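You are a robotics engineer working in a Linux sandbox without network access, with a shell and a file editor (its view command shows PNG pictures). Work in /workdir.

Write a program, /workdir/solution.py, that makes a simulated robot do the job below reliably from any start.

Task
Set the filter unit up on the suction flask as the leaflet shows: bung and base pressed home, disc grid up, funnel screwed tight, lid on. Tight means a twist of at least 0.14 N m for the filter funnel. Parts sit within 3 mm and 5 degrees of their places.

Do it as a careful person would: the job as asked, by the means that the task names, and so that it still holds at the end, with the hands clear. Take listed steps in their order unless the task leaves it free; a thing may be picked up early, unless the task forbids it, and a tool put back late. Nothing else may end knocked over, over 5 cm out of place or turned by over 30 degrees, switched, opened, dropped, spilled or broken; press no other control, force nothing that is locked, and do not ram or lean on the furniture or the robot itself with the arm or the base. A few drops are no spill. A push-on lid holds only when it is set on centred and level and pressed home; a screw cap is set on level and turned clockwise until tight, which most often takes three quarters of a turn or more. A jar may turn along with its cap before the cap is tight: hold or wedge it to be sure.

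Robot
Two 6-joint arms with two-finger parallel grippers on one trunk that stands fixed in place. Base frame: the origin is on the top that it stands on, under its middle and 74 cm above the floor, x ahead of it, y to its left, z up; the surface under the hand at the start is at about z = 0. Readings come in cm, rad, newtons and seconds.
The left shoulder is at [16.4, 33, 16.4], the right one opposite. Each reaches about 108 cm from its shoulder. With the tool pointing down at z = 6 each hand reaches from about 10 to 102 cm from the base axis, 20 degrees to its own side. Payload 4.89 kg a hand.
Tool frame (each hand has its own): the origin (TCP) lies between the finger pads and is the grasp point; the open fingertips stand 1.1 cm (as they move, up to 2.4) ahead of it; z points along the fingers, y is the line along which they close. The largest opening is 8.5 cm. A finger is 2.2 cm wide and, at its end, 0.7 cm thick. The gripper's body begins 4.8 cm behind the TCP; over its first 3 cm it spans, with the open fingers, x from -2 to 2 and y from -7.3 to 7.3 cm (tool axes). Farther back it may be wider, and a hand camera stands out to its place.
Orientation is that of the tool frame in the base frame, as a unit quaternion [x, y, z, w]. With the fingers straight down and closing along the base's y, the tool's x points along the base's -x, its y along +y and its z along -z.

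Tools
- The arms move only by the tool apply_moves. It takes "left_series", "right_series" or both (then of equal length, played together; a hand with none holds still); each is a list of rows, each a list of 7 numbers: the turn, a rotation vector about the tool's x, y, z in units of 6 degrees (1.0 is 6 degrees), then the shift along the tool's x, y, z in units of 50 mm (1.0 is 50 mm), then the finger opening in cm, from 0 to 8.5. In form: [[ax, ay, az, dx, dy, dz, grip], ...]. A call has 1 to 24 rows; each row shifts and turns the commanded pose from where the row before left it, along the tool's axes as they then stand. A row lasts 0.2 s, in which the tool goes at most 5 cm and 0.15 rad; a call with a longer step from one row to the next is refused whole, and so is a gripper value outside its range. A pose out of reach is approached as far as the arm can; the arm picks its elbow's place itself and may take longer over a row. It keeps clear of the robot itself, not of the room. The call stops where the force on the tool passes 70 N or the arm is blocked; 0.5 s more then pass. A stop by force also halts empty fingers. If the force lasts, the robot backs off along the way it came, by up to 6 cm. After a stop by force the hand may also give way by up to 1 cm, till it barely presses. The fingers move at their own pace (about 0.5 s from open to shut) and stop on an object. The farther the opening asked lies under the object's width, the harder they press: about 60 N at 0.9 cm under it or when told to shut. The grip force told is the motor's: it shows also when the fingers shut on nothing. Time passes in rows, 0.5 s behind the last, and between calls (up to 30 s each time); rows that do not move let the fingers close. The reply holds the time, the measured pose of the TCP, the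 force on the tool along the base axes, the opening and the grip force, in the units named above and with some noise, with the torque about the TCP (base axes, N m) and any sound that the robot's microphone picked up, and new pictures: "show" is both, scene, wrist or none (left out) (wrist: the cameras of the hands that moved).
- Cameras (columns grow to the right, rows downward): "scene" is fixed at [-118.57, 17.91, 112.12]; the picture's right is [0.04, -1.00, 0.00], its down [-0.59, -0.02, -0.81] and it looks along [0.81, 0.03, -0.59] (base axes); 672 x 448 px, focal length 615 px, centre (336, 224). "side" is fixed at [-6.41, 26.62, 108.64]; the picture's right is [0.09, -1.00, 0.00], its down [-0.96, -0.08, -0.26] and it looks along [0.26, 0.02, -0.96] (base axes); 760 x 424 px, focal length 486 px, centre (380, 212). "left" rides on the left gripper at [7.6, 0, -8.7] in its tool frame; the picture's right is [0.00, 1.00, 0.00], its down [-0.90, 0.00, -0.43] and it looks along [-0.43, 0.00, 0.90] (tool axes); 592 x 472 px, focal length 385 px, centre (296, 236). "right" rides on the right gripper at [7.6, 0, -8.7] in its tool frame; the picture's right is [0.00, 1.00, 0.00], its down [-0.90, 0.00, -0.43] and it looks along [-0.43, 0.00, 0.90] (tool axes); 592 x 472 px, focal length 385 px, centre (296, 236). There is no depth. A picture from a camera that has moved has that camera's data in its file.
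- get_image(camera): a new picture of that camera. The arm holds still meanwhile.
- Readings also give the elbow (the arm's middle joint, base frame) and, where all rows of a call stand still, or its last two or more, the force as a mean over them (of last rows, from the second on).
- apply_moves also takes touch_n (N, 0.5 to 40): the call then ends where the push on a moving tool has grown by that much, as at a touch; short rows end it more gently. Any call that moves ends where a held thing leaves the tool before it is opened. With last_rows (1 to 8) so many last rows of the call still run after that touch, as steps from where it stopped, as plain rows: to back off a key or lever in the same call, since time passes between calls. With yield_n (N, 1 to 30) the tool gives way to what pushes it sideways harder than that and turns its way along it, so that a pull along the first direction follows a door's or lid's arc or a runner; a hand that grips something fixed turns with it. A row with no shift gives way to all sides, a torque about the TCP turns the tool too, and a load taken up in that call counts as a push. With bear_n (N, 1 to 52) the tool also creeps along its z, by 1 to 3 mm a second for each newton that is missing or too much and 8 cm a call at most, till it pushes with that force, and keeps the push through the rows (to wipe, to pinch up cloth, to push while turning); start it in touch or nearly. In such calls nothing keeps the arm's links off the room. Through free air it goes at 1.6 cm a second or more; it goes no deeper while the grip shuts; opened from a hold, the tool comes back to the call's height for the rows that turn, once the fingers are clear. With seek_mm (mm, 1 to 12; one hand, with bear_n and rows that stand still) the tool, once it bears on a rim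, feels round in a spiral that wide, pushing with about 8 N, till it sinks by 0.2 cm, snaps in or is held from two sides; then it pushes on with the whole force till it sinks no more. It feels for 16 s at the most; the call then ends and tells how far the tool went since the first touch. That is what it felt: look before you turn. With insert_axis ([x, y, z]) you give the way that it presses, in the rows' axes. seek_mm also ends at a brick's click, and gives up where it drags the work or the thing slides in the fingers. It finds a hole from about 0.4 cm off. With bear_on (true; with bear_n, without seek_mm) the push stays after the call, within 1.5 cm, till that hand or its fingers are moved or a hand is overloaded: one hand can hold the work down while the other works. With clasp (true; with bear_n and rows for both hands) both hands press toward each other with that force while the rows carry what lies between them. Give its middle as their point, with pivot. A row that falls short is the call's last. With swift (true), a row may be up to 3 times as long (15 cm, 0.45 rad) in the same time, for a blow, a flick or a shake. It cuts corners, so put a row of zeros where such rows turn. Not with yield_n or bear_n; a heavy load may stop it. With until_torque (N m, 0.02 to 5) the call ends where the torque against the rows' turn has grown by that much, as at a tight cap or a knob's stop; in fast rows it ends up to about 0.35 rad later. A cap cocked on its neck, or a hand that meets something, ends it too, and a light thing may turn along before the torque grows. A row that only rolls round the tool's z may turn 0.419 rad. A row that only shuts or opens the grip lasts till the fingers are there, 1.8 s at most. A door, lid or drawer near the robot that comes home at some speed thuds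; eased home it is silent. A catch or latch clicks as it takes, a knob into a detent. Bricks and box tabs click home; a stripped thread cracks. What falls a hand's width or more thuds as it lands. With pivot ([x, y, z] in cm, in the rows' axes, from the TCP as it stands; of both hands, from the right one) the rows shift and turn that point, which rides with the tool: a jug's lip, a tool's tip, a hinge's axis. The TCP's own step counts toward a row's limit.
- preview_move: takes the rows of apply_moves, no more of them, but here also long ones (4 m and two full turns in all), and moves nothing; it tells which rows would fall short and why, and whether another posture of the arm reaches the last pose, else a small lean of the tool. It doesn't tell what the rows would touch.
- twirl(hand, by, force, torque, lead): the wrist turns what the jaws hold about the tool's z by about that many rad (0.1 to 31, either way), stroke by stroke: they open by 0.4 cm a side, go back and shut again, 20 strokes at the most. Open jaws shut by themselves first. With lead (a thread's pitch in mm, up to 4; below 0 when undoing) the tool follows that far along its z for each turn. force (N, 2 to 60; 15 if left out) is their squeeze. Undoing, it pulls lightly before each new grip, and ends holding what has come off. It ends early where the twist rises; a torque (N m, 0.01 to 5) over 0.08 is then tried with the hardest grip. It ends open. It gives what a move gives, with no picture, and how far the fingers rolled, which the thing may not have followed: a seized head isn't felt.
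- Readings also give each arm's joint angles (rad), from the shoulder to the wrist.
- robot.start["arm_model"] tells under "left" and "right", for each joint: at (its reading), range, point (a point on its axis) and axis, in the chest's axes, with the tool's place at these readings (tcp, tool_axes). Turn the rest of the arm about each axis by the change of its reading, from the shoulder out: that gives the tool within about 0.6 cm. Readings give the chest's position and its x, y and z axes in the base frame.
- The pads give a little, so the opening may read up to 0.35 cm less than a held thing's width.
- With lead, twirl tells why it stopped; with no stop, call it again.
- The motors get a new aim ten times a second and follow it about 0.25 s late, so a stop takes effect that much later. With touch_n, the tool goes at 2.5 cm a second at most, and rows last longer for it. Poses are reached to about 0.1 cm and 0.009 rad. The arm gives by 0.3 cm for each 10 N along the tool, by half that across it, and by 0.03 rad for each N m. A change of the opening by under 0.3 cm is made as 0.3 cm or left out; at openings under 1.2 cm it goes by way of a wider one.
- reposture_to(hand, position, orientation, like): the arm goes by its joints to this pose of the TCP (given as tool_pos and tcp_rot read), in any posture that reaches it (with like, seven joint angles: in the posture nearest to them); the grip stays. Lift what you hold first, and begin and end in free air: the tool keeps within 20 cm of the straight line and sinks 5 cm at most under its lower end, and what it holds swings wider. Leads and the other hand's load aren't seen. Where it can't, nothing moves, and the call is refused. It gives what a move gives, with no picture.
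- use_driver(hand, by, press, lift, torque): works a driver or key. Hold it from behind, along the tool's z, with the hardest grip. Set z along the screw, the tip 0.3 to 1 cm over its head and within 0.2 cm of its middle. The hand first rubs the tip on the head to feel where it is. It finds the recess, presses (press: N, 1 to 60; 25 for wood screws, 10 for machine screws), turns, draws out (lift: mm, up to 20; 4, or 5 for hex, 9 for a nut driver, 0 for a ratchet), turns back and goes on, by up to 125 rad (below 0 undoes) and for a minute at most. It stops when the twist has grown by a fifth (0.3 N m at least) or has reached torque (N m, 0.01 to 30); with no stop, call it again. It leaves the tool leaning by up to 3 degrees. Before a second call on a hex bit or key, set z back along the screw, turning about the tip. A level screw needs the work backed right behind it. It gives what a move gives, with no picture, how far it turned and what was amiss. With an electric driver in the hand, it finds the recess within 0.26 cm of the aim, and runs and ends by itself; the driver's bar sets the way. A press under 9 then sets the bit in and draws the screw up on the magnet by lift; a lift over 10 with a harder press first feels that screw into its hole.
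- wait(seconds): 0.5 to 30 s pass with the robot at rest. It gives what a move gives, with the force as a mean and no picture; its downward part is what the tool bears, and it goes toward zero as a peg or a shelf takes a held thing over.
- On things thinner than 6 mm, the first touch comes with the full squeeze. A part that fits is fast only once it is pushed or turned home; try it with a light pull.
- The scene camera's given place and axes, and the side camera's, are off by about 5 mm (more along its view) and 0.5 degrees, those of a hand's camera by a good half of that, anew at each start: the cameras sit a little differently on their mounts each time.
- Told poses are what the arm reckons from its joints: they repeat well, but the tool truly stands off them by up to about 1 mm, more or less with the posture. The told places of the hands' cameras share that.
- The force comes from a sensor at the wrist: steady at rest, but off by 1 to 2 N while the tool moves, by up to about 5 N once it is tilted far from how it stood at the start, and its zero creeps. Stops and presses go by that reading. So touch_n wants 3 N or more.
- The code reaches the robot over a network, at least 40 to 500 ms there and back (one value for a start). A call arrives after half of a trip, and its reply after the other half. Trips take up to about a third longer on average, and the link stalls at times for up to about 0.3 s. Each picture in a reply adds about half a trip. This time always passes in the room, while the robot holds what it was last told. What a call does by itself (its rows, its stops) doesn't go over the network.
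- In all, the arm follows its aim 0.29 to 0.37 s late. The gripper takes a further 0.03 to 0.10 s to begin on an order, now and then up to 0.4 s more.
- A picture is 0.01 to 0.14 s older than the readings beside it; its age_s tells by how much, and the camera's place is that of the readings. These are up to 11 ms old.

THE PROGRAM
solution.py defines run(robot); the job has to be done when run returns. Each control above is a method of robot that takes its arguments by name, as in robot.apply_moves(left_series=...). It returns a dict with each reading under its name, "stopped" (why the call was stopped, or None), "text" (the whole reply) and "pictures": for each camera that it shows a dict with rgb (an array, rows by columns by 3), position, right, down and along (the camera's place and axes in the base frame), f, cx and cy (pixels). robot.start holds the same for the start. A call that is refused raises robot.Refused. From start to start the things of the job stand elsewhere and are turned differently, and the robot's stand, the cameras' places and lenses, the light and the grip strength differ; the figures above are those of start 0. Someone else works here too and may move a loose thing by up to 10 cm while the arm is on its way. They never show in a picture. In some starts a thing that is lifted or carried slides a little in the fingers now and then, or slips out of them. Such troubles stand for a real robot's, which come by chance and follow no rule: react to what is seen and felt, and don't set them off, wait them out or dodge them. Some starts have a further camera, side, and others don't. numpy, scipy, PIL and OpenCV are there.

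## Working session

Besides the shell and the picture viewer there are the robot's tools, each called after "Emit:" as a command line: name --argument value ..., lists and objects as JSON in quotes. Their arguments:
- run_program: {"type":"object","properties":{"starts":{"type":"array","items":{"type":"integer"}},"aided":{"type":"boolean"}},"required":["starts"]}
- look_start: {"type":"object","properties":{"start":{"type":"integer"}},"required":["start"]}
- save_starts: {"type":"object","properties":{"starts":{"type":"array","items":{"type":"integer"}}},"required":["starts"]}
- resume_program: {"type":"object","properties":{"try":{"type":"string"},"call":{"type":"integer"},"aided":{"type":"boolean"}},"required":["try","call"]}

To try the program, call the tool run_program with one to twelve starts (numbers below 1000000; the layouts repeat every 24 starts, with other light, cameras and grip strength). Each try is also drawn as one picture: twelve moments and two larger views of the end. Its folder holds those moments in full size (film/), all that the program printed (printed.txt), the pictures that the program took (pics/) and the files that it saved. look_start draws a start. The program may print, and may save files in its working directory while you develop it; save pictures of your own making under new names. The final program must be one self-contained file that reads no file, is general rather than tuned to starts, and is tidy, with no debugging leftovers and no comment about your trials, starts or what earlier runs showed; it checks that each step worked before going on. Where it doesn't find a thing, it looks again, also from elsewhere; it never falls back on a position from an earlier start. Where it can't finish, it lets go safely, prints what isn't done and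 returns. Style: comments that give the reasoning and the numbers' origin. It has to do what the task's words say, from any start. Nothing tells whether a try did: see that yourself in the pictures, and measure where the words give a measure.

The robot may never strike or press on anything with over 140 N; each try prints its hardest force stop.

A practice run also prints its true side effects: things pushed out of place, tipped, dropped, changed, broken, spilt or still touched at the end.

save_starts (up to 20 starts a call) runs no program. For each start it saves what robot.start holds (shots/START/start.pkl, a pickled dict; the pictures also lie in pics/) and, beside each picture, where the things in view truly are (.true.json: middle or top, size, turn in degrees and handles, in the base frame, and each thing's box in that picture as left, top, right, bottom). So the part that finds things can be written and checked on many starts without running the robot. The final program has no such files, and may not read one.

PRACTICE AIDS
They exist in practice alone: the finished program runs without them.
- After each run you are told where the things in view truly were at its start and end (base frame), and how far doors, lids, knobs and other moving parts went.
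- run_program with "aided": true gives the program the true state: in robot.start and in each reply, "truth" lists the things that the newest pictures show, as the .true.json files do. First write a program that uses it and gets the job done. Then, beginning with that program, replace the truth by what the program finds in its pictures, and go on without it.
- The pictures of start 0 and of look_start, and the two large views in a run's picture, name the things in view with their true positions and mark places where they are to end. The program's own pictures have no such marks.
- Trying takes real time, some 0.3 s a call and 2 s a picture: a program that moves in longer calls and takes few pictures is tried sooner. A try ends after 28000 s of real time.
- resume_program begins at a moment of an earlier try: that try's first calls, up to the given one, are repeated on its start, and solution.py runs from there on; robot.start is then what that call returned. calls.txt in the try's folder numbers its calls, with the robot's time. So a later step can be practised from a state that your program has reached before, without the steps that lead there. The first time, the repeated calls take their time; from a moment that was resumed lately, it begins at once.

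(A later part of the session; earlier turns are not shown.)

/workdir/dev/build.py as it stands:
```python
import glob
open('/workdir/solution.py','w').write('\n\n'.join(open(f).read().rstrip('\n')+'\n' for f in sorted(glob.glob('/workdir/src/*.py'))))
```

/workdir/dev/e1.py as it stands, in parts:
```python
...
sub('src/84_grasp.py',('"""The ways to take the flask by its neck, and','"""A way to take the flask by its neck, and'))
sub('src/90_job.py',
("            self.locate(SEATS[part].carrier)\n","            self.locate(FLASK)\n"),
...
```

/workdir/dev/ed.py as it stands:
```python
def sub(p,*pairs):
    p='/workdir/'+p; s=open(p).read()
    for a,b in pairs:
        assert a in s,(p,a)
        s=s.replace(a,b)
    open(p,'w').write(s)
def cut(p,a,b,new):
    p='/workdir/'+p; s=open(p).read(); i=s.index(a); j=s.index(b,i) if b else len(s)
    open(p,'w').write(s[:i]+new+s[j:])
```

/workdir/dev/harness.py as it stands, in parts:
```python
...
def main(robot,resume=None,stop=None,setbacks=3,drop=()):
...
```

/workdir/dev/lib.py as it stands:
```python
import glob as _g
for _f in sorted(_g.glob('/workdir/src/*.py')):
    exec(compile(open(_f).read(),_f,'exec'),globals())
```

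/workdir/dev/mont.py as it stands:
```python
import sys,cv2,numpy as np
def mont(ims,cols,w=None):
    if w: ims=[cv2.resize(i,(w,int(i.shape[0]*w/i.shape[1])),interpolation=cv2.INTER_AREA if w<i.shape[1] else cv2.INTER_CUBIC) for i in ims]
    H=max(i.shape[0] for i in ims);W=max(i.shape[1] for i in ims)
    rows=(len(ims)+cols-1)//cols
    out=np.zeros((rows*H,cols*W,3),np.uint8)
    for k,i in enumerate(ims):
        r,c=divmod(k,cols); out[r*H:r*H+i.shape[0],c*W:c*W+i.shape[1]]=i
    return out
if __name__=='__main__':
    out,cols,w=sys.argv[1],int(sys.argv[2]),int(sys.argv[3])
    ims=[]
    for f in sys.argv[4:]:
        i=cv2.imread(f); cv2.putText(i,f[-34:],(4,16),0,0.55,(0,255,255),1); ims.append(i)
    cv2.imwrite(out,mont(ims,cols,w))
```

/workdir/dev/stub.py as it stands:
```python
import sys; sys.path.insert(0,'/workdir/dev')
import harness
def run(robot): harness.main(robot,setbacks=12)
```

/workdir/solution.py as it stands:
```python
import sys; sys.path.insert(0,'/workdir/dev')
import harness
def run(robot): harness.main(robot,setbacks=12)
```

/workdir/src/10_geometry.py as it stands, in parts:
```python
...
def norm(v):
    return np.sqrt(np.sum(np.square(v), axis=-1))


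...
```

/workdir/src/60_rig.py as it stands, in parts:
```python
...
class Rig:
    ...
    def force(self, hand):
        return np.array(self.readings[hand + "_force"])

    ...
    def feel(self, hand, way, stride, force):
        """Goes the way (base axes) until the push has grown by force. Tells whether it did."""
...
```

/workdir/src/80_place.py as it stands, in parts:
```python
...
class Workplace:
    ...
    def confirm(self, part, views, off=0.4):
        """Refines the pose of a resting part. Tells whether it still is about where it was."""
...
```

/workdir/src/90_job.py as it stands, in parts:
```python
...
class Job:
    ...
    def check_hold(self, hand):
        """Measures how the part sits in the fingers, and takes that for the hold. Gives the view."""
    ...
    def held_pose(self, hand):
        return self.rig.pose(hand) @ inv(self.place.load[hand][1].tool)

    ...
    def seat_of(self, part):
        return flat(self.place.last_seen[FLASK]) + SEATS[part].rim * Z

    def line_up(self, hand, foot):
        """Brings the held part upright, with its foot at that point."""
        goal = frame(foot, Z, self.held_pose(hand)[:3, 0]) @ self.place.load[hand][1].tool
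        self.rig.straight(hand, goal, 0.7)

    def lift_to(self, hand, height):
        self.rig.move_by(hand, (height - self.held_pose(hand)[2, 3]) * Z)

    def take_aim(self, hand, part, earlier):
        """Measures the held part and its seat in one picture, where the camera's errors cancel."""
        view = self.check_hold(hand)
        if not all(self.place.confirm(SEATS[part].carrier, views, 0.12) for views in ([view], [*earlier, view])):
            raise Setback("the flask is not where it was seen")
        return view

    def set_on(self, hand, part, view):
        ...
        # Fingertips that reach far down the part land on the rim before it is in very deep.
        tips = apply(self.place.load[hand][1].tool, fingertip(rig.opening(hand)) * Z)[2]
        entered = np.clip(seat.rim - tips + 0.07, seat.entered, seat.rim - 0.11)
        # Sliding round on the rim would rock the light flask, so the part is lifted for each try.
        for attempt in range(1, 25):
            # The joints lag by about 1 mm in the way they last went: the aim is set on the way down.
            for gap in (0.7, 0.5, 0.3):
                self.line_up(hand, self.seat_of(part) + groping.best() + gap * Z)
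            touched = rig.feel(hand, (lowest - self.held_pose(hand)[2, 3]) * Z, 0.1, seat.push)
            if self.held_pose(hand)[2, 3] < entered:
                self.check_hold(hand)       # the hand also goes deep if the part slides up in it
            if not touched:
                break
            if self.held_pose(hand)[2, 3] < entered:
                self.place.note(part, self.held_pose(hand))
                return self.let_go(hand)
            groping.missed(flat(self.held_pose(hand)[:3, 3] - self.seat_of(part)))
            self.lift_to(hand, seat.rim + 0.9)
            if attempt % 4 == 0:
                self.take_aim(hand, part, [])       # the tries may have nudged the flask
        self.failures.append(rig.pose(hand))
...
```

```bash
cd /workdir; python3 dev/build.py; cp solution.py v/solution_062.py; cp dev/stub.py solution.py; bash dev/sm.sh 062_start{128,130,126,134}; grep -n "" runs/062_start128/log.txt | awk -F: '/set_on .*funnel/{f=1} f' | grep -v "touch_n" | cut -c1-190 | head -52
```

```text
== 062_start128
@0 r-15 r30 bu@9.88 snap @152 r60 snap ba@7.64 @193 r15 di@-0.01 r-0 di@15.56 @242 r-120 fu@2.82 r75 @409 SETBACK('IT DID NOT GO INTO ITS SEAT') @411 fu@15.25m25 r-0 t T T @458 r15 li@21.99
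== 062_start130
@0 r-35 @103 SETBACK('THE FINGERS DID NOT GET HOLD OF IT') @106 lose:bu lose:bu @108 SETBACK('NO HAND CAN TAKE IT WHERE IT LIES') @108 S:bu found137 t0/0 lose:bu @148 SETBACK('NO HAND CAN TAKE IT WHERE IT LIES') @148 S:bu found183 t0/0 lose:bu @183 SETBACK('NO HAND CAN TAKE IT WHERE IT LIES') @183 S:bu found214 t0/0 r25 SLIP @228 S:bu found252 t0/0 r30 bu@9.91 snap @289 r60 ba@7.79 snap @332 r-45 di@ r-0 di@15.56 @380 r75 @527 SETBACK('IT DID NOT GO INTO ITS SEAT') @529 fu@15.24m24 r-0 t T T @568 r-0 li@
== 062_start126
@0 l-0 bu@9.67 snap @122 l45 ba@ snap @164 r-0 @174 SETBACK('THE FINGERS DID NOT GET HOLD OF IT') @177 lose:di found179 t0/0 r-0 di@15.59m3 @224 l90 fu@15.14m1 l-0 t T T @284 l15 li@21.82
== 062_start134
@0 l15 bu@9.78 snap @117 l60 ba@7.76 snap @155 !!, 'st 5: the force on the tool passed its limit at 70 N (the readings  @158 l-0 di@15.53 @191 S:fu found214 t90/91 l60 fu@15.23m2 l-0 t T T @279 l-0 @290 SETBACK('THE FINGERS DID NOT GET HOLD OF IT') @293 lose:li found295 t0/0 l-0 li@
154:[278 1009s] set_on right funnel
155:[279 1011s] hold funnel ['0.54', '0.54'] 386 [-0.01  0.    0.01  0.01 -0.16 -0.05] [ 24.24 -30.01  22.63] tilt 0.3 z 18.73 TRUE [24.2, -30.0, 22.6] y76.0 t0 z18.7
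156:[281 1016s] hold funnel ['0.53', '0.53'] 389 [ 0.   -0.    0.    0.03  0.06 -0.1 ] [ 24.31 -30.11  21.31] tilt 0.2 z 17.41 TRUE [24.2, -30.1, 21.3] y75.0 t1 z17.4
157:[281 1017s] confirm base True 1 m0.69 s0.79 n93 [ 24.24 -30.13  11.7 ] tilt 0.0 z 7.60 TRUE [24.1, -30.1, 11.7] y90.0 t0 z7.6
158:[281 1018s] confirm base True 2 m0.48 s0.80 n214 [ 24.23 -30.16  11.69] tilt 0.0 z 7.59 TRUE [24.1, -30.1, 11.7] y90.0 t0 z7.6
159:[283 1022s] hold funnel ['0.52', '0.52'] 388 [ 0.   -0.   -0.01 -0.    0.01  0.01] [ 24.25 -30.14  20.59] tilt 0.6 z 16.70 TRUE [24.2, -30.1, 20.6] y75.0 t0 z16.7
160:[283 1023s] confirm base True 1 m0.74 s0.77 n120 [ 24.21 -30.16  11.73] tilt 0.0 z 7.63 TRUE [24.1, -30.1, 11.7] y90.0 t0 z7.6
161:[283 1024s] confirm base True 2 m0.69 s0.75 n213 [ 24.22 -30.12  11.72] tilt 0.0 z 7.62 TRUE [24.1, -30.1, 11.7] y90.0 t0 z7.6
163:[287 1032s]     MISS [-0.08 -0.02 -0.  ] z 15.75 next [0.05 0.05 0.  ]
165:[292 1039s]     MISS [-0.06  0.04 -0.  ] z 15.77 next [ 0.07 -0.05  0.  ]
167:[297 1046s]     MISS [ 0.05 -0.13  0.  ] z 15.85 next [0.07 0.07 0.  ]
169:[302 1052s]     MISS [0.07 0.08 0.  ] z 15.85 next [-0.03  0.2   0.  ]
170:[304 1055s] hold funnel ['0.53', '0.53'] 387 [-0.   -0.    0.    0.    0.02 -0.  ] [ 24.37 -30.02  20.61] tilt 0.2 z 16.71 TRUE [24.3, -30.0, 20.6] y75.0 t0 z16.7
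171:[304 1056s] confirm base True 1 m0.72 s0.75 n121 [ 24.21 -30.15  11.72] tilt 0.0 z 7.62 TRUE [24.1, -30.1, 11.7] y90.0 t0 z7.6
172:[304 1056s] confirm base True 1 m0.72 s0.75 n121 [ 24.21 -30.16  11.72] tilt 0.0 z 7.62 TRUE [24.1, -30.1, 11.7] y90.0 t0 z7.6
174:[308 1063s]     MISS [-0.01  0.11 -0.  ] z 15.79 next [-0.08 -0.17  0.  ]
176:[313 1069s]     MISS [-0.03 -0.1   0.  ] z 15.84 next [ 0.15 -0.03  0.  ]
178:[318 1075s]     MISS [ 0.2  -0.03  0.  ] z 15.85 next [0.   0.25 0.  ]
180:[323 1082s]     MISS [0.03 0.25 0.  ] z 15.88 next [-0.05 -0.25  0.  ]
181:[325 1085s] hold funnel ['0.54', '0.54'] 388 [-0.    0.   -0.   -0.02 -0.05  0.05] [ 24.33 -29.88  20.61] tilt 0.3 z 16.71 TRUE [24.3, -29.9, 20.6] y75.0 t0 z16.7
182:[325 1085s] confirm base True 1 m0.70 s0.73 n124 [ 24.22 -30.15  11.71] tilt 0.0 z 7.61 TRUE [24.1, -30.1, 11.7] y90.0 t0 z7.6
183:[325 1085s] confirm base True 1 m0.70 s0.73 n124 [ 24.22 -30.15  11.71] tilt 0.0 z 7.61 TRUE [24.1, -30.1, 11.7] y90.0 t0 z7.6
185:[329 1092s]     MISS [-0.08 -0.25  0.  ] z 15.85 next [-0.15  0.17  0.  ]
187:[334 1099s]     MISS [-0.12  0.11 -0.  ] z 15.78 next [ 0.1  -0.25  0.  ]
189:[339 1107s]     MISS [ 0.06 -0.25  0.  ] z 15.83 next [-0.2 -0.1  0. ]
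191:[344 1114s]     MISS [-0.26 -0.08  0.  ] z 15.84 next [0.17 0.17 0.  ]
192:[346 1117s] hold funnel ['0.53', '0.53'] 387 [-0.    0.   -0.   -0.02  0.03  0.05] [ 24.12 -30.24  20.6 ] tilt 0.4 z 16.70 TRUE [24.1, -30.2, 20.6] y75.0 t0 z16.7
193:[346 1117s] confirm base True 1 m0.74 s0.77 n116 [ 24.2  -30.14  11.72] tilt 0.0 z 7.62 TRUE [24.1, -30.1, 11.7] y90.0 t0 z7.6
194:[346 1118s] confirm base True 1 m0.73 s0.76 n116 [ 24.19 -30.14  11.72] tilt 0.0 z 7.62 TRUE [24.1, -30.1, 11.7] y90.0 t0 z7.6
196:[350 1124s]     MISS [0.14 0.11 0.  ] z 15.86 next [-0.12  0.25  0.  ]
198:[355 1130s]     MISS [-0.1   0.11 -0.  ] z 15.78 next [-0.12  0.27  0.  ]
200:[360 1136s]     MISS [-0.14  0.23  0.  ] z 15.83 next [ 0.07 -0.03  0.  ]
202:[365 1143s]     MISS [-0.02 -0.01 -0.  ] z 15.79 next [ 0.2  -0.17  0.  ]
203:[367 1147s] hold funnel ['0.54', '0.54'] 388 [-0.   -0.   -0.    0.   -0.08 -0.01] [ 24.32 -30.17  20.62] tilt 0.4 z 16.72 TRUE [24.2, -30.2, 20.6] y75.0 t0 z16.7
204:[367 1148s] confirm base True 1 m0.72 s0.75 n118 [ 24.22 -30.14  11.71] tilt 0.0 z 7.61 TRUE [24.1, -30.1, 11.7] y90.0 t0 z7.6
205:[367 1148s] confirm base True 1 m0.71 s0.74 n118 [ 24.22 -30.14  11.71] tilt 0.0 z 7.61 TRUE [24.1, -30.1, 11.7] y90.0 t0 z7.6
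207:[371 1155s]     MISS [ 0.27 -0.14  0.  ] z 15.87 next [0.17 0.25 0.  ]
209:[376 1162s]     MISS [0.19 0.24 0.  ] z 15.87 next [-0.17 -0.17  0.  ]
211:[381 1169s]     MISS [-0.15 -0.13  0.  ] z 15.86 next [-0.05  0.37  0.  ]
213:[386 1175s]     MISS [-0.08  0.31  0.  ] z 15.88 next [-0.25  0.07  0.  ]
214:[388 1179s] hold funnel ['0.54', '0.53'] 388 [-0.    0.    0.   -0.   -0.    0.01] [ 24.21 -29.78  20.59] tilt 0.2 z 16.69 TRUE [24.2, -29.8, 20.6] y75.0 t0 z16.7
215:[388 1179s] confirm base True 1 m0.71 s0.72 n127 [ 24.21 -30.14  11.71] tilt 0.0 z 7.61 TRUE [24.1, -30.1, 11.7] y90.0 t0 z7.6
216:[388 1180s] confirm base True 1 m0.71 s0.73 n127 [ 24.21 -30.14  11.71] tilt 0.0 z 7.61 TRUE [24.1, -30.1, 11.7] y90.0 t0 z7.6
218:[392 1186s]     MISS [-0.3   0.11  0.  ] z 15.83 next [ 0.  -0.4  0. ]
220:[397 1193s]     MISS [ 0.   -0.35  0.  ] z 15.89 next [ 0.1  -0.05  0.  ]
222:[402 1200s]     MISS [ 0.13 -0.04  0.  ] z 15.87 next [ 0.2  -0.28  0.  ]
224:[407 1207s]     MISS [ 0.22 -0.32  0.  ] z 15.88 next [0.07 0.4  0.  ]
225:[409 1210s] hold funnel ['0.52', '0.52'] 388 [-0.    0.   -0.   -0.02 -0.01  0.08] [ 24.53 -30.42  20.59] tilt 0.3 z 16.69 TRUE [24.4, -30.4, 20.6] y75.0 t0 z16.6
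226:[409 1211s] confirm base True 1 m0.70 s0.73 n114 [ 24.23 -30.14  11.74] tilt 0.0 z 7.64 TRUE [24.1, -30.1, 11.7] y90.0 t0 z7.6
227:[409 1211s] confirm base True 1 m0.70 s0.73 n115 [ 24.23 -30.14  11.74] tilt 0.0 z 7.64 TRUE [24.1, -30.1, 11.7] y90.0 t0 z7.6
228:[409 1211s] SETBACK Setback('it did not go into its seat')
229:[410 1214s]   r {} n3 g4.6 [24.43, -29.58, 22.86] F [1.0, -2.9, -1.4] M [0.01, 0.06, -0.18] op 5.2 27.6 
```

```bash
cd /workdir; f(){ awk '/set_on .*funnel/{f=1} /screw_tight/{f=0} f' runs/$1/log.txt | grep "touch_n\|MISS\|PUT" | sed "s/.*g4.6//; s/op .*\['st/ st/; s/.*MISS/MISS/; s/next.*//" | paste - - | cut -c1-150; }; f 062_start128 | sed -n '1,5p;10p;14p;16p;25,28p'; echo; f 062_start130;  awk '/set_on .*funnel/{f=1} /screw_tight/{f=0} f' runs/062_start130/log.txt | grep "hold\|confirm" | sed -n '4,9p' | cut -c1-180; echo; for r in runs/052_* runs/06[12]_*; do awk '/set_on .*funnel/{f=1} /screw_tight/{f=0} f' $r/log.txt | grep -c MISS; done | tr '\n' ' '
```

```text
 [24.17, -29.29, 21.92] F [0.7, -2.4, -0.7] M [0.19, 0.08, -0.19]  st 6: TOUCH']	MISS [-0.08 -0.02 -0.  ] z 15.75 
 [24.19, -29.24, 21.95] F [1.4, -2.5, -0.6] M [0.09, 0.11, -0.29]  st 6: TOUCH']	MISS [-0.06  0.04 -0.  ] z 15.77 
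 [24.32, -29.41, 22.03] F [1.1, -3.0, 0.7] M [0.13, 0.09, -0.18]  st 6: TOUCH']	MISS [ 0.05 -0.13  0.  ] z 15.85 
 [24.34, -29.19, 22.02] F [1.4, -2.9, 0.8] M [0.11, 0.11, -0.23]  st 6: TOUCH']	MISS [0.07 0.08 0.  ] z 15.85 
 [24.22, -29.17, 21.96] F [1.0, -2.8, -0.4] M [0.13, 0.09, -0.23]  st 6: TOUCH']	MISS [-0.01  0.11 -0.  ] z 15.79 
 [24.09, -29.22, 21.95] F [1.1, -2.8, -0.8] M [0.04, 0.07, -0.21]  st 6: TOUCH']	MISS [-0.12  0.11 -0.  ] z 15.78 
 [24.08, -29.19, 21.95] F [1.4, -3.0, -0.9] M [0.04, 0.08, -0.24]  st 7: TOUCH']	MISS [-0.1   0.11 -0.  ] z 15.78 
 [24.24, -29.31, 21.96] F [1.5, -2.2, -0.4] M [0.15, 0.09, -0.28]  st 5: TOUCH']	MISS [-0.02 -0.01 -0.  ] z 15.79 
 [24.23, -29.28, 21.94] F [0.2, -2.4, -0.5] M [0.1, 0.1, -0.15]  st 5: TOUCH']	MISS [ 0.02 -0.02 -0.  ] z 15.78 
 [24.18, -29.2, 21.42] F [1.0, -2.1, 0.1] M [0.12, 0.06, -0.23]  st 12: TOUCH']	[432 1261s]     PUT funnel [-0.08  0.1  15.25]

 [34.67, -26.54, 21.94] F [0.8, 0.5, 1.6] M [-0.25, -0.05, 0.24]  st 4: TOUCH']	MISS [0.06 0.09 0.  ] z 15.88 
 [34.63, -26.66, 21.8] F [0.7, 0.3, 0.6] M [-0.23, -0.06, 0.19]  st 6: TOUCH']	MISS [ 0.06 -0.09 -0.  ] z 15.73 
 [34.61, -26.58, 21.93] F [1.2, 0.1, 1.5] M [-0.23, -0.06, 0.27]  st 6: TOUCH']	MISS [-0.01  0.    0.  ] z 15.86 
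 [34.56, -26.47, 21.96] F [0.6, 0.6, 1.6] M [-0.18, -0.06, 0.25]  st 5: TOUCH']	MISS [-0.11  0.12  0.  ] z 15.89 
 [34.65, -26.7, 21.79] F [1.5, 0.1, 0.7] M [-0.15, -0.01, 0.31]  st 6: TOUCH']	MISS [ 0.06 -0.12 -0.  ] z 15.72 
 [34.52, -26.63, 21.9] F [0.7, -0.1, 1.7] M [-0.21, -0.07, 0.19]  st 6: TOUCH']	MISS [-0.07 -0.05  0.  ] z 15.83 
 [34.67, -26.38, 21.95] F [0.7, 0.1, 1.6] M [-0.22, -0.07, 0.21]  st 5: TOUCH']	MISS [0.03 0.18 0.  ] z 15.88 
 [34.53, -26.75, 21.94] F [1.2, 0.5, 2.0] M [-0.25, -0.05, 0.28]  st 5: TOUCH']	MISS [-0.11 -0.18  0.  ] z 15.87 
 [34.79, -26.6, 21.82] F [0.5, 0.2, 0.9] M [-0.25, -0.02, 0.25]  st 5: TOUCH']	MISS [ 0.16 -0.06 -0.  ] z 15.75 
 [34.64, -26.86, 21.91] F [0.6, -0.1, 1.9] M [-0.19, -0.08, 0.2]  st 5: TOUCH']	MISS [ 0.   -0.29  0.  ] z 15.85 
 [34.58, -26.29, 21.93] F [0.7, 0.1, 2.3] M [-0.2, -0.06, 0.23]  st 4: TOUCH']	MISS [-0.05  0.29  0.  ] z 15.87 
 [34.42, -26.57, 21.93] F [0.6, 0.4, 2.1] M [-0.28, -0.1, 0.21]  st 5: TOUCH']	MISS [-0.22  0.    0.  ] z 15.87 
 [34.76, -26.75, 21.78] F [0.3, 0.4, 0.6] M [-0.2, -0.02, 0.24]  st 7: TOUCH']	MISS [ 0.19 -0.14 -0.  ] z 15.72 
 [34.88, -26.52, 21.92] F [0.6, 0.1, 2.0] M [-0.28, -0.06, 0.23]  st 5: TOUCH']	MISS [0.26 0.06 0.  ] z 15.86 
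 [34.38, -26.43, 21.93] F [1.0, 0.2, 2.3] M [-0.26, -0.05, 0.3]  st 5: TOUCH']	MISS [-0.23  0.16  0.  ] z 15.87 
 [34.72, -26.74, 21.82] F [1.0, 0.6, 0.7] M [-0.22, -0.05, 0.24]  st 6: TOUCH']	MISS [ 0.11 -0.15 -0.  ] z 15.76 
 [34.74, -26.4, 21.94] F [1.2, 0.1, 1.9] M [-0.23, -0.05, 0.28]  st 5: TOUCH']	MISS [0.11 0.21 0.  ] z 15.88 
 [34.75, -26.97, 21.91] F [0.8, -0.4, 1.9] M [-0.16, -0.02, 0.21]  st 6: TOUCH']	MISS [ 0.17 -0.36  0.  ] z 15.85 
 [34.46, -26.31, 21.92] F [0.7, 0.1, 1.9] M [-0.24, -0.01, 0.25]  st 6: TOUCH']	MISS [-0.12  0.3   0.  ] z 15.86 
 [34.39, -26.75, 21.92] F [0.9, -0.1, 1.6] M [-0.2, -0.04, 0.22]  st 5: TOUCH']	MISS [-0.2 -0.1  0. ] z 15.86 
 [34.61, -26.27, 21.93] F [1.1, 0.0, 1.6] M [-0.23, 0.01, 0.29]  st 4: TOUCH']	MISS [0.02 0.36 0.  ] z 15.87 
 [34.5, -26.88, 21.92] F [1.0, 0.1, 1.7] M [-0.2, -0.04, 0.3]  st 5: TOUCH']	MISS [-0.11 -0.29  0.  ] z 15.86 
 [34.84, -26.58, 21.82] F [0.2, -0.4, 1.0] M [-0.26, 0.02, 0.26]  st 6: TOUCH']	MISS [ 0.22  0.   -0.  ] z 15.76 
 [34.81, -26.85, 21.92] F [0.6, 0.4, 1.6] M [-0.11, -0.01, 0.22]  st 5: TOUCH']	MISS [ 0.2  -0.26  0.  ] z 15.86 
 [34.72, -26.68, 21.3] F [1.2, 0.0, 1.2] M [-0.26, -0.01, 0.31]  st 11: TOUCH']	[543 1615s]     PUT funnel [ 0.1  -0.07 15.24]
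[399 1402s] confirm base True 2 m0.51 s0.82 n242 [ 34.41 -25.75  11.72] tilt 0.0 z 7.62 TRUE [34.5, -25.8, 11.7] y-75.0 t0 z7.6
[401 1407s] hold funnel ['0.58', '0.57'] 387 [-0.   -0.   -0.   -0.01 -0.1   0.04] [ 34.36 -25.72  20.58] tilt 0.3 z 16.68 TRUE [34.4, -25.8, 20.6] y-90.0 t0 z16.7
[401 1407s] confirm base True 1 m0.65 s0.65 n153 [ 34.41 -25.73  11.72] tilt 0.0 z 7.62 TRUE [34.5, -25.8, 11.7] y-75.0 t0 z7.6
[401 1408s] confirm base True 2 m0.68 s0.68 n276 [ 34.41 -25.74  11.72] tilt 0.0 z 7.62 TRUE [34.5, -25.8, 11.7] y-75.0 t0 z7.6
[422 1437s] hold funnel ['0.57', '0.57'] 388 [-0.    0.   -0.   -0.01  0.13  0.02] [ 34.24 -25.58  20.53] tilt 0.5 z 16.63 TRUE [34.3, -25.6, 20.5] y-90.0 t1 z16.6
[422 1437s] confirm base True 1 m0.66 s0.66 n151 [ 34.41 -25.74  11.71] tilt 0.0 z 7.61 TRUE [34.5, -25.8, 11.7] y-75.0 t0 z7.6

0 0 0 0 0 0 1 0 12 0 1 0 0 0 0 0 0 1 0 0 0 1 0 0 0 1 0 25 0 24 0 0 0 2 
```

```bash
cd /workdir; ls runs/062_start128/ck* runs/062_start130/ck* | tr '\n' ' '; cat > solution.py <<'E'
import sys; sys.path.insert(0,'/workdir/dev')
import harness, lib, numpy as np
from lib import *
def run(robot):
    def set_on(s,hand,part,view):
        rig,seat=s.rig,SEATS[part]; s.check_hold(hand)
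        for gap in (1.6,.9):
            s.line_up(hand,s.seat_of(part)+gap*Z); view=s.take_aim(hand,part,[view])
        for o in [(0,0),(-.08,0),(-.08,.08),(0,.08),(.08,0),(0,-.08),(-.16,0),(-.16,.16),(.08,.08)]:
            out=[]
            for forces in ((4,4,4),(7,),(10,)):
                for gap in (.7,.5,.3): s.line_up(hand,s.seat_of(part)+[*o,gap])
                t=''
                for f in forces:
                    rig.feel(hand,(14.2-s.held_pose(hand)[2,3])*Z,.1,f); z=s.held_pose(hand)[2,3]; t+=' %.2f(%.1f)'%(z,rig.force(hand)[2])
                    if z<15.5: break
                out.append('[%.2f %.2f]'%tuple((s.held_pose(hand)[:3,3]-s.seat_of(part))[:2])+t)
                s.lift_to(hand,seat.rim+.9)
            print(' | '.join(out)); s.take_aim(hand,part,[])
        raise SystemExit
    lib.Job.set_on=set_on
    harness.main(robot,resume=('062_start128',411),setbacks=0)
E
```

```text
runs/062_start128/ck_0.pkl runs/062_start128/ck_152.pkl runs/062_start128/ck_193.pkl runs/062_start128/ck_242.pkl runs/062_start128/ck_411.pkl runs/062_start128/ck_458.pkl runs/062_start130/ck_0.pkl runs/062_start130/ck_106.pkl runs/062_start130/ck_108.pkl runs/062_start130/ck_148.pkl runs/062_start130/ck_183.pkl runs/062_start130/ck_228.pkl runs/062_start130/ck_289.pkl runs/062_start130/ck_332.pkl runs/062_start130/ck_380.pkl runs/062_start130/ck_529.pkl runs/062_start130/ck_568.pkl 
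```

Emit:
resume_program --try "062_start128" --call 411 --aided true

```text
start 128: the program ran to its end; ended at 908 s after 32 calls; force stops 0; side effects: wj funnel is still touched; picture: runs/063_start128/film.png
truly, at the start (base frame, cm): suction flask middle [20.6, -32.4, 5.5], turned -45.0 degrees; filter disc middle [-2.9, -23.8, 0.5], turned -111.0 degrees; funnel lid middle [44.2, -48.1, 1.3], turned -85.0 degrees; silicone bung middle [10.2, -26.3, 1.4], turned 23.0 degrees; filter base middle [17.4, -14.7, 2.8], turned -144.0 degrees; filter funnel middle [25.7, -50.7, 2.8], turned -175.0 degrees; filter leaflet middle [39.2, -6.4, 13.3], turned -55.0 degrees; stem holder middle [6.0, -13.1, 1.8], turned -45.0 degrees
truly, at the end (base frame, cm): suction flask middle [24.7, -30.2, 5.5], turned -44.0 degrees; filter disc middle [24.5, -30.0, 15.9], turned -144.0 degrees; funnel lid middle [44.2, -48.1, 1.3], turned -85.0 degrees; silicone bung middle [24.5, -30.1, 11.1], turned 54.0 degrees; filter base middle [24.5, -30.1, 11.7], turned 91.0 degrees; filter funnel middle [24.2, -30.1, 20.6], turned 75.0 degrees; filter leaflet middle [39.2, -6.4, 13.3], turned -55.0 degrees; stem holder middle [6.0, -13.1, 1.8], turned -45.0 degrees; green oxygen sensor middle [50.6, -59.1, 4.3], turned -45.0 degrees
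[0.14 -0.00] 15.79(-0.9) 15.28(0.2) | [-0.07 0.03] 15.85(0.3) | [-0.01 0.01] 15.85(0.4)
too many Setback('the flask is not where it was seen')
stack 4 calls 443 real 57 cpu 11 MB 203
```

```bash
cd /workdir; python3 - <<'E'
s=open('solution.py').read()
s=s.replace("                s.lift_to(hand,seat.rim+.9)\n","                s.lift_to(hand,seat.rim+.9); b=s.seat_of(part); s.place.confirm(BASE,[s.check_hold(hand)],.4); s.take_aim(hand,part,[]); out[-1]+=' mv%.2f'%norm(b-s.seat_of(part))\n").replace("; s.take_aim(hand,part,[])\n        raise","\n        raise").replace("((4,4,4),(7,),(10,))","((4,4,4),(7,))")
open('solution.py','w').write(s)
E
```

```text
(no output)
```

Emit:
resume_program --try "062_start128" --call 411 --aided true

```text
start 128: the program ran to its end; ended at 1112 s after 147 calls; force stops 0; side effects: wj funnel is still touched; picture: runs/064_start128/film.png
truly, at the start (base frame, cm): suction flask middle [20.6, -32.4, 5.5], turned -45.0 degrees; filter disc middle [-2.9, -23.8, 0.5], turned -111.0 degrees; funnel lid middle [44.2, -48.1, 1.3], turned -85.0 degrees; silicone bung middle [10.2, -26.3, 1.4], turned 23.0 degrees; filter base middle [17.4, -14.7, 2.8], turned -144.0 degrees; filter funnel middle [25.7, -50.7, 2.8], turned -175.0 degrees; filter leaflet middle [39.2, -6.4, 13.3], turned -55.0 degrees; stem holder middle [6.0, -13.1, 1.8], turned -45.0 degrees
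truly, at the end (base frame, cm): suction flask middle [26.0, -27.9, 5.5], turned -42.0 degrees; filter disc middle [25.8, -27.7, 15.9], turned -140.0 degrees; funnel lid middle [44.2, -48.1, 1.3], turned -85.0 degrees; silicone bung middle [25.8, -27.7, 11.1], turned 56.0 degrees; filter base middle [25.8, -27.7, 11.7], turned 93.0 degrees; filter funnel middle [25.9, -27.6, 20.6], turned 75.0 degrees; filter leaflet middle [39.2, -6.4, 13.3], turned -55.0 degrees; stem holder middle [6.0, -13.1, 1.8], turned -45.0 degrees; green oxygen sensor middle [50.6, -59.1, 4.3], turned -45.0 degrees
[-0.07 0.07] 15.25(-0.3) mv0.27 | [-0.01 0.07] 15.24(0.6) mv0.22
[-0.13 0.01] 15.26(0.2) mv0.42 | [0.03 0.02] 15.22(-0.4) mv0.32
[-0.00 0.04] 15.24(0.8) mv0.27 | [-0.03 0.12] 15.23(0.0) mv0.29
[-0.00 0.10] 15.91(0.6) 15.90(0.7) 15.90(0.4) mv0.03 | [0.00 0.25] 15.24(0.7) mv0.42
[0.23 0.01] 15.74(-1.1) 15.24(0.0) mv0.29 | [0.11 0.04] 15.84(0.9) mv0.06
[-0.04 -0.04] 15.75(-1.2) 15.72(-0.6) 15.26(-0.3) mv0.25 | [0.02 -0.21] 15.86(1.4) mv0.03
[-0.12 0.02] 15.70(-1.2) 15.28(0.0) mv0.24 | [-0.20 0.02] 15.26(1.2) mv0.20
[-0.05 0.15] 15.25(0.4) mv0.38 | [-0.17 0.19] 15.85(0.8) mv0.03
[-0.00 0.13] 15.24(0.4) mv0.38 | [0.06 0.15] 15.86(0.6) mv0.04
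stack 4 calls 558 real 311 cpu 64 MB 228
```

```bash
cd /workdir; cp dev/stub.py solution.py; python3 - <<'E'
import sys; sys.path.insert(0,'dev')
from ed import *
sub('src/90_job.py',('''            touched = rig.feel(hand, (lowest - self.held_pose(hand)[2, 3]) * Z, 0.1, seat.push)
            if self.held_pose(hand)[2, 3] < entered:
                self.check_hold(hand)       # the hand also goes deep if the part slides up in it
            if not touched:
''','''            # An edge that merely catches on the rim gets past it at a second or third touch.
            for _ in range(3):
                touched = rig.feel(hand, (lowest - self.held_pose(hand)[2, 3]) * Z, 0.1, seat.push)
                if self.held_pose(hand)[2, 3] < entered:
                    self.check_hold(hand)       # the hand also goes deep if the part slides up in it
                    break
            if not touched:
'''))
E
sed -n '/^\[97 /,/^\[230 /p;/^\[9[0-9] /p' runs/062_start130/log.txt | grep -v "sightings\|CHECK\|locate" | cut -c1-175 | head -60
```

```text
[91 214s] spot flask True 2 [ 33.73 -25.75   5.5 ] tilt 0.0 z 0.00 TRUE [33.8, -25.5, 5.5] y101.0 t0 z0.0
[93 247s] spot bung True 1 [ 12.73 -30.68   1.33] tilt 0.0 z -0.02 TRUE [12.3, -30.8, 1.4] y-78.0 t0 z0.0
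[93 367s] spot base True 4 [ 22.08 -12.99   2.59] tilt 90.7 z 2.64 TRUE [22.0, -13.0, 2.8] y-52.0 t90 z0.0
[93 405s] spot disc True 2 [ 18.83 -46.76   0.45] tilt 0.0 z 0.00 TRUE [18.9, -46.8, 0.5] y-43.0 t0 z0.0
[93 458s] spot funnel True 2 [ 26.15 -34.71   2.89] tilt 90.5 z 2.92 TRUE [25.7, -34.9, 2.8] y15.0 t91 z-0.1
[93 485s] spot lid True 2 [ 39.4  -55.91   1.31] tilt 0.0 z 0.01 TRUE [39.4, -56.1, 1.3] y-169.0 t0 z0.0
[93 488s] pick_up bung
[96 514s] confirm bung True 1 m0.89 s0.89 n72 [ 12.16 -30.86   1.34] tilt 0.0 z -0.01 TRUE [12.3, -30.8, 1.4] y-78.0 t0 z0.0
[96 514s] confirm disc True 1 m0.92 s0.92 n46 [ 18.82 -46.92   0.46] tilt 0.0 z 0.01 TRUE [18.9, -46.8, 0.5] y-43.0 t0 z0.0
[96 515s] confirm funnel True 1 m0.64 s0.64 n305 [ 25.6  -34.92   2.9 ] tilt 91.0 z 2.97 TRUE [25.7, -34.9, 2.8] y15.0 t91 z-0.1
[99 518s] confirm bung True 1 m0.97 s0.97 n88 [ 12.21 -30.85   1.35] tilt 0.0 z 0.00 TRUE [12.3, -30.8, 1.4] y-78.0 t0 z0.0
[99 518s] grip way(right -35 c1.8) bung
```

```bash
cd /workdir; awk '{n=substr($1,2)+0} n>=100 && n<=228' runs/062_start130/log.txt | grep -v "sightings\|CHECK\|locate" | cut -c1-165 | head -50; for r in 062_start126 062_start134; do grep -B5 -A6 "did not get hold" runs/$r/log.txt | grep -v "sightings\|CHECK\|locate"| cut -c1-165; done
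```

```text
[101 522s]   r {'touch_n': 6.0} n19 g6.0 [12.28, -30.21, 4.26] F [-0.1, -1.2, 1.4] M [0.27, 0.02, 0.05] op 6.0 0.1 
[102 522s]   r {'touch_n': 6.0} n2 g6.0 [12.15, -30.47, 3.72] F [-0.2, -1.5, 1.4] M [0.31, -0.03, 0.06] op 6.0 0.1 
[103 523s] SETBACK Setback('the fingers did not get hold of it')
[104 524s] let_go right
[106 527s] pick_up bung
[108 541s] confirm bung False 1 m0.00 s0.01 n72 [ 12.55 -30.64   1.35] tilt 0.0 z -0.00 TRUE [6.2, -26.8, 1.4] y-78.0 t0 z0.0
[108 541s] confirm disc True 1 m0.91 s0.91 n46 [ 18.84 -46.89   0.46] tilt 0.0 z 0.01 TRUE [18.9, -46.8, 0.5] y-43.0 t0 z0.0
[108 541s] confirm funnel True 1 m0.69 s0.69 n302 [ 25.59 -34.9    2.91] tilt 91.5 z 3.01 TRUE [25.7, -34.9, 2.8] y15.0 t91 z-0.1
[108 541s] lose bung
[108 544s] spot bung True 1 [  6.06 -26.87   1.34] tilt 0.0 z -0.01 TRUE [6.2, -26.8, 1.4] y-78.0 t0 z0.0
[108 593s] lose bung
[108 593s] SETBACK Setback('no hand can take it where it lies')
[108 593s] search bung
[137 662s] spot bung True 1 [  6.04 -26.86   1.33] tilt 0.0 z -0.02 TRUE [6.2, -26.8, 1.4] y-78.0 t0 z0.0
[137 665s] pick_up bung
[137 786s] shove bung
[140 808s] confirm bung True 1 m0.94 s0.94 n80 [  6.18 -26.83   1.34] tilt 0.0 z -0.01 TRUE [6.2, -26.8, 1.4] y-78.0 t0 z0.0
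[140 808s] confirm base True 1 m0.80 s0.80 n119 [ 22.2  -12.87   2.6 ] tilt 90.5 z 2.64 TRUE [22.0, -13.0, 2.8] y-52.0 t90 z0.0
[144 814s]   r {'touch_n': 6.0} n21 g1.5 [1.86, -23.2, 2.75] F [-0.3, -1.9, -1.7] M [0.11, -0.16, 0.27] op 1.52 0.1 
[145 816s]   r {'touch_n': 6.0} n14 g1.5 [4.7, -25.97, 2.71] F [-0.3, -1.3, -1.9] M [0.06, -0.2, 0.2] op 1.52 0.0 
[146 818s] let_go right
[148 819s] lose bung
[148 819s] SETBACK Setback('no hand can take it where it lies')
[148 819s] search bung
[183 886s] spot bung True 1 [  8.64 -28.17   1.38] tilt 0.0 z 0.03 TRUE [8.7, -28.1, 1.4] y-60.0 t0 z0.0
[183 889s] pick_up bung
[183 955s] shove bung
[183 956s] lose bung
[183 956s] SETBACK Setback('no hand can take it where it lies')
[183 956s] search bung
[214 1015s] spot bung True 1 [  8.6  -28.13   1.39] tilt 0.0 z 0.04 TRUE [8.7, -28.1, 1.4] y-60.0 t0 z0.0
[214 1017s] pick_up bung
[216 1033s] confirm bung True 1 m0.97 s0.97 n86 [  8.69 -28.04   1.38] tilt 0.0 z 0.03 TRUE [8.7, -28.1, 1.4] y-60.0 t0 z0.0
[219 1035s] confirm bung True 1 m0.96 s0.96 n123 [  8.67 -28.06   1.36] tilt 0.0 z 0.01 TRUE [8.7, -28.1, 1.4] y-60.0 t0 z0.0
[219 1035s] grip way(right 25 c2.0) bung
[221 1038s]   r {'touch_n': 6.0} n18 g6.0 [8.75, -27.74, 4.36] F [-0.3, -0.3, 2.2] M [0.18, -0.06, 0.07] op 6.0 0.1 
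[222 1038s]   r {'touch_n': 6.0} n2 g6.0 [8.66, -28.0, 3.83] F [-0.3, -0.6, 2.1] M [0.22, -0.05, 0.06] op 6.0 0.1 
[223 1040s]   r {} n3 g3.5 [8.73, -27.99, 3.95] F [-0.7, -1.4, 5.8] M [0.16, -0.1, 0.06] op 3.8 16.9 
[224 1042s] deliver right bung
[225 1044s] hold bung ['0.45', '0.58', '0.59'] 116 [-0.01 -0.    0.02  0.06 -0.05 -0.02] [  8.48 -28.53   4.05] tilt 1.1 z 2.70 TRUE [8.6, -28.1, 4.3] y-60.0 t1 z2.9
[225 1049s] lay_down right
[227 1062s]   r {} n24 g3.5 [5.72, -23.21, 10.84] F [0.2, -0.5, 1.2] M [0.15, 0.01, 0.02] op 3.35 0.1 ['st 11: the held thing left the tool']
[227 1062s] SETBACK Slipped('it slipped out of the fingers')
[228 1062s] search bung
[167 627s] confirm disc True 1 m0.92 s0.92 n60 [ 58.4  -46.8    0.46] tilt 0.0 z 0.01 TRUE [58.3, -46.6, 0.5] y161.0 t0 z0.0
[170 630s] confirm disc True 1 m0.85 s0.85 n82 [ 58.41 -46.76   0.45] tilt 0.0 z -0.00 TRUE [58.3, -46.6, 0.5] y161.0 t0 z0.0
[170 630s] grip way(right -0 c3.3) disc
[172 633s]   r {'touch_n': 6.0} n18 g5.9 [58.4, -46.75, 3.27] F [0.7, 0.2, -0.2] M [0.01, 0.1, 0.0] op 5.91 0.0 
[173 634s]   r {'touch_n': 6.0} n2 g5.9 [58.41, -46.73, 2.73] F [0.2, -0.8, 0.6] M [0.12, 0.04, 0.01] op 5.91 0.0 
[174 634s] SETBACK Setback('the fingers did not get hold of it')
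[175 635s] let_go right
[177 638s] pick_up disc
[179 641s] confirm disc False 1 m0.00 s0.01 n60 [ 58.11 -47.13   0.45] tilt 0.0 z -0.00 TRUE [53.2, -42.1, 0.5] y162.0 t0 z0.0
[179 641s] lose disc
[286 920s] grip way(left -0 c0.8) lid
[287 921s]   l {} n2 g3.4 [39.6, 10.15, 9.71] F [0.4, 0.3, 0.3] M [-0.06, 0.04, -0.01] op 3.43 0.0 ['stops so far: 1, the hardest at 70 N']
[288 923s]   l {'touch_n': 6.0} n18 g3.4 [39.55, 10.18, 4.31] F [0.2, 0.0, 0.0] M [0.0, 0.0, 0.0] op 3.43 0.1 ['stops so far: 1, the hardest at 70 N']
[289 924s]   l {'touch_n': 6.0} n2 g3.4 [39.6, 10.17, 3.74] F [0.4, -0.4, 0.1] M [0.05, 0.04, 0.0] op 3.43 0.1 ['stops so far: 1, the hardest at 70 N']
[290 925s]   l {} n3 g0.9 [39.6, 10.18, 3.74] F [0.4, -0.1, 0.4] M [0.01, 0.03, 0.0] op 0.92 0.1 ['stops so far: 1, the hardest at 70 N']
[290 925s] SETBACK Setback('the fingers did not get hold of it')
[291 925s]   l {} n3 g0.9 [39.6, 10.18, 3.74] F [0.4, 0.0, 0.0] M [-0.01, 0.04, -0.01] op 0.92 0.1 ['stops so far: 1, the hardest at 70 N']
[291 925s] let_go left
[292 926s]   l {} n3 g3.4 [39.6, 10.18, 3.74] F [0.5, 0.1, 0.3] M [-0.02, 0.04, -0.01] op 3.4 0.0 ['stops so far: 1, the hardest at 70 N']
[293 928s]   l {} n8 g3.4 [39.6, 10.19, 9.8] F [-0.3, 0.1, -0.1] M [-0.02, -0.07, -0.03] op 3.4 0.1 ['stops so far: 1, the hardest at 70 N']
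[293 928s] pick_up lid
```

```bash
cd /workdir; for r in runs/062_*; do grep "until_torque" $r/log.txt | tail -2 | sed "s/.*until_torque//" | cut -c1-200; done | head -8
```

```text
': 0.22} n22 g4.7 [32.54, -29.34, 21.14] F [0.3, 0.1, 0.3] M [-0.03, -0.03, -0.02] op 5.4 34.4 ['st 17: the torque grew by the amount asked']
': 0.22} n22 g4.7 [32.75, -29.32, 20.82] F [0.2, 0.1, 0.5] M [0.01, -0.04, -0.05] op 5.28 29.1 ['st 6: the torque grew by the amount asked']
': 0.22} n22 g4.7 [50.92, -24.96, 21.92] F [0.7, 0.6, 2.1] M [-0.07, -0.02, -0.03] op 5.43 44.4 ['st 18: the torque grew by the amount asked']
': 0.22} n22 g4.7 [51.03, -25.0, 21.87] F [-0.9, -0.4, 1.6] M [0.01, -0.1, -0.04] op 5.4 39.1 ['st 6: the torque grew by the amount asked']
': 0.22} n22 g4.7 [39.6, -33.4, 21.97] F [0.4, -0.6, 0.8] M [0.09, 0.06, -0.01] op 5.44 57.2 ['st 17: the torque grew by the amount asked']
': 0.22} n22 g4.7 [39.68, -33.44, 21.95] F [0.4, -0.3, 2.0] M [0.09, 0.08, 0.01] op 5.41 57.4 ['st 6: the torque grew by the amount asked']
': 0.22} n22 g4.7 [24.3, -29.98, 21.92] F [-0.5, 0.4, 1.5] M [0.04, 0.13, -0.02] op 5.45 45.8 ['st 18: the torque grew by the amount asked']
': 0.22} n22 g4.7 [24.54, -30.03, 21.84] F [0.5, -0.1, 0.9] M [-0.05, 0.14, -0.04] op 5.4 45.8 ['st 6: the torque grew by the amount asked']
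```

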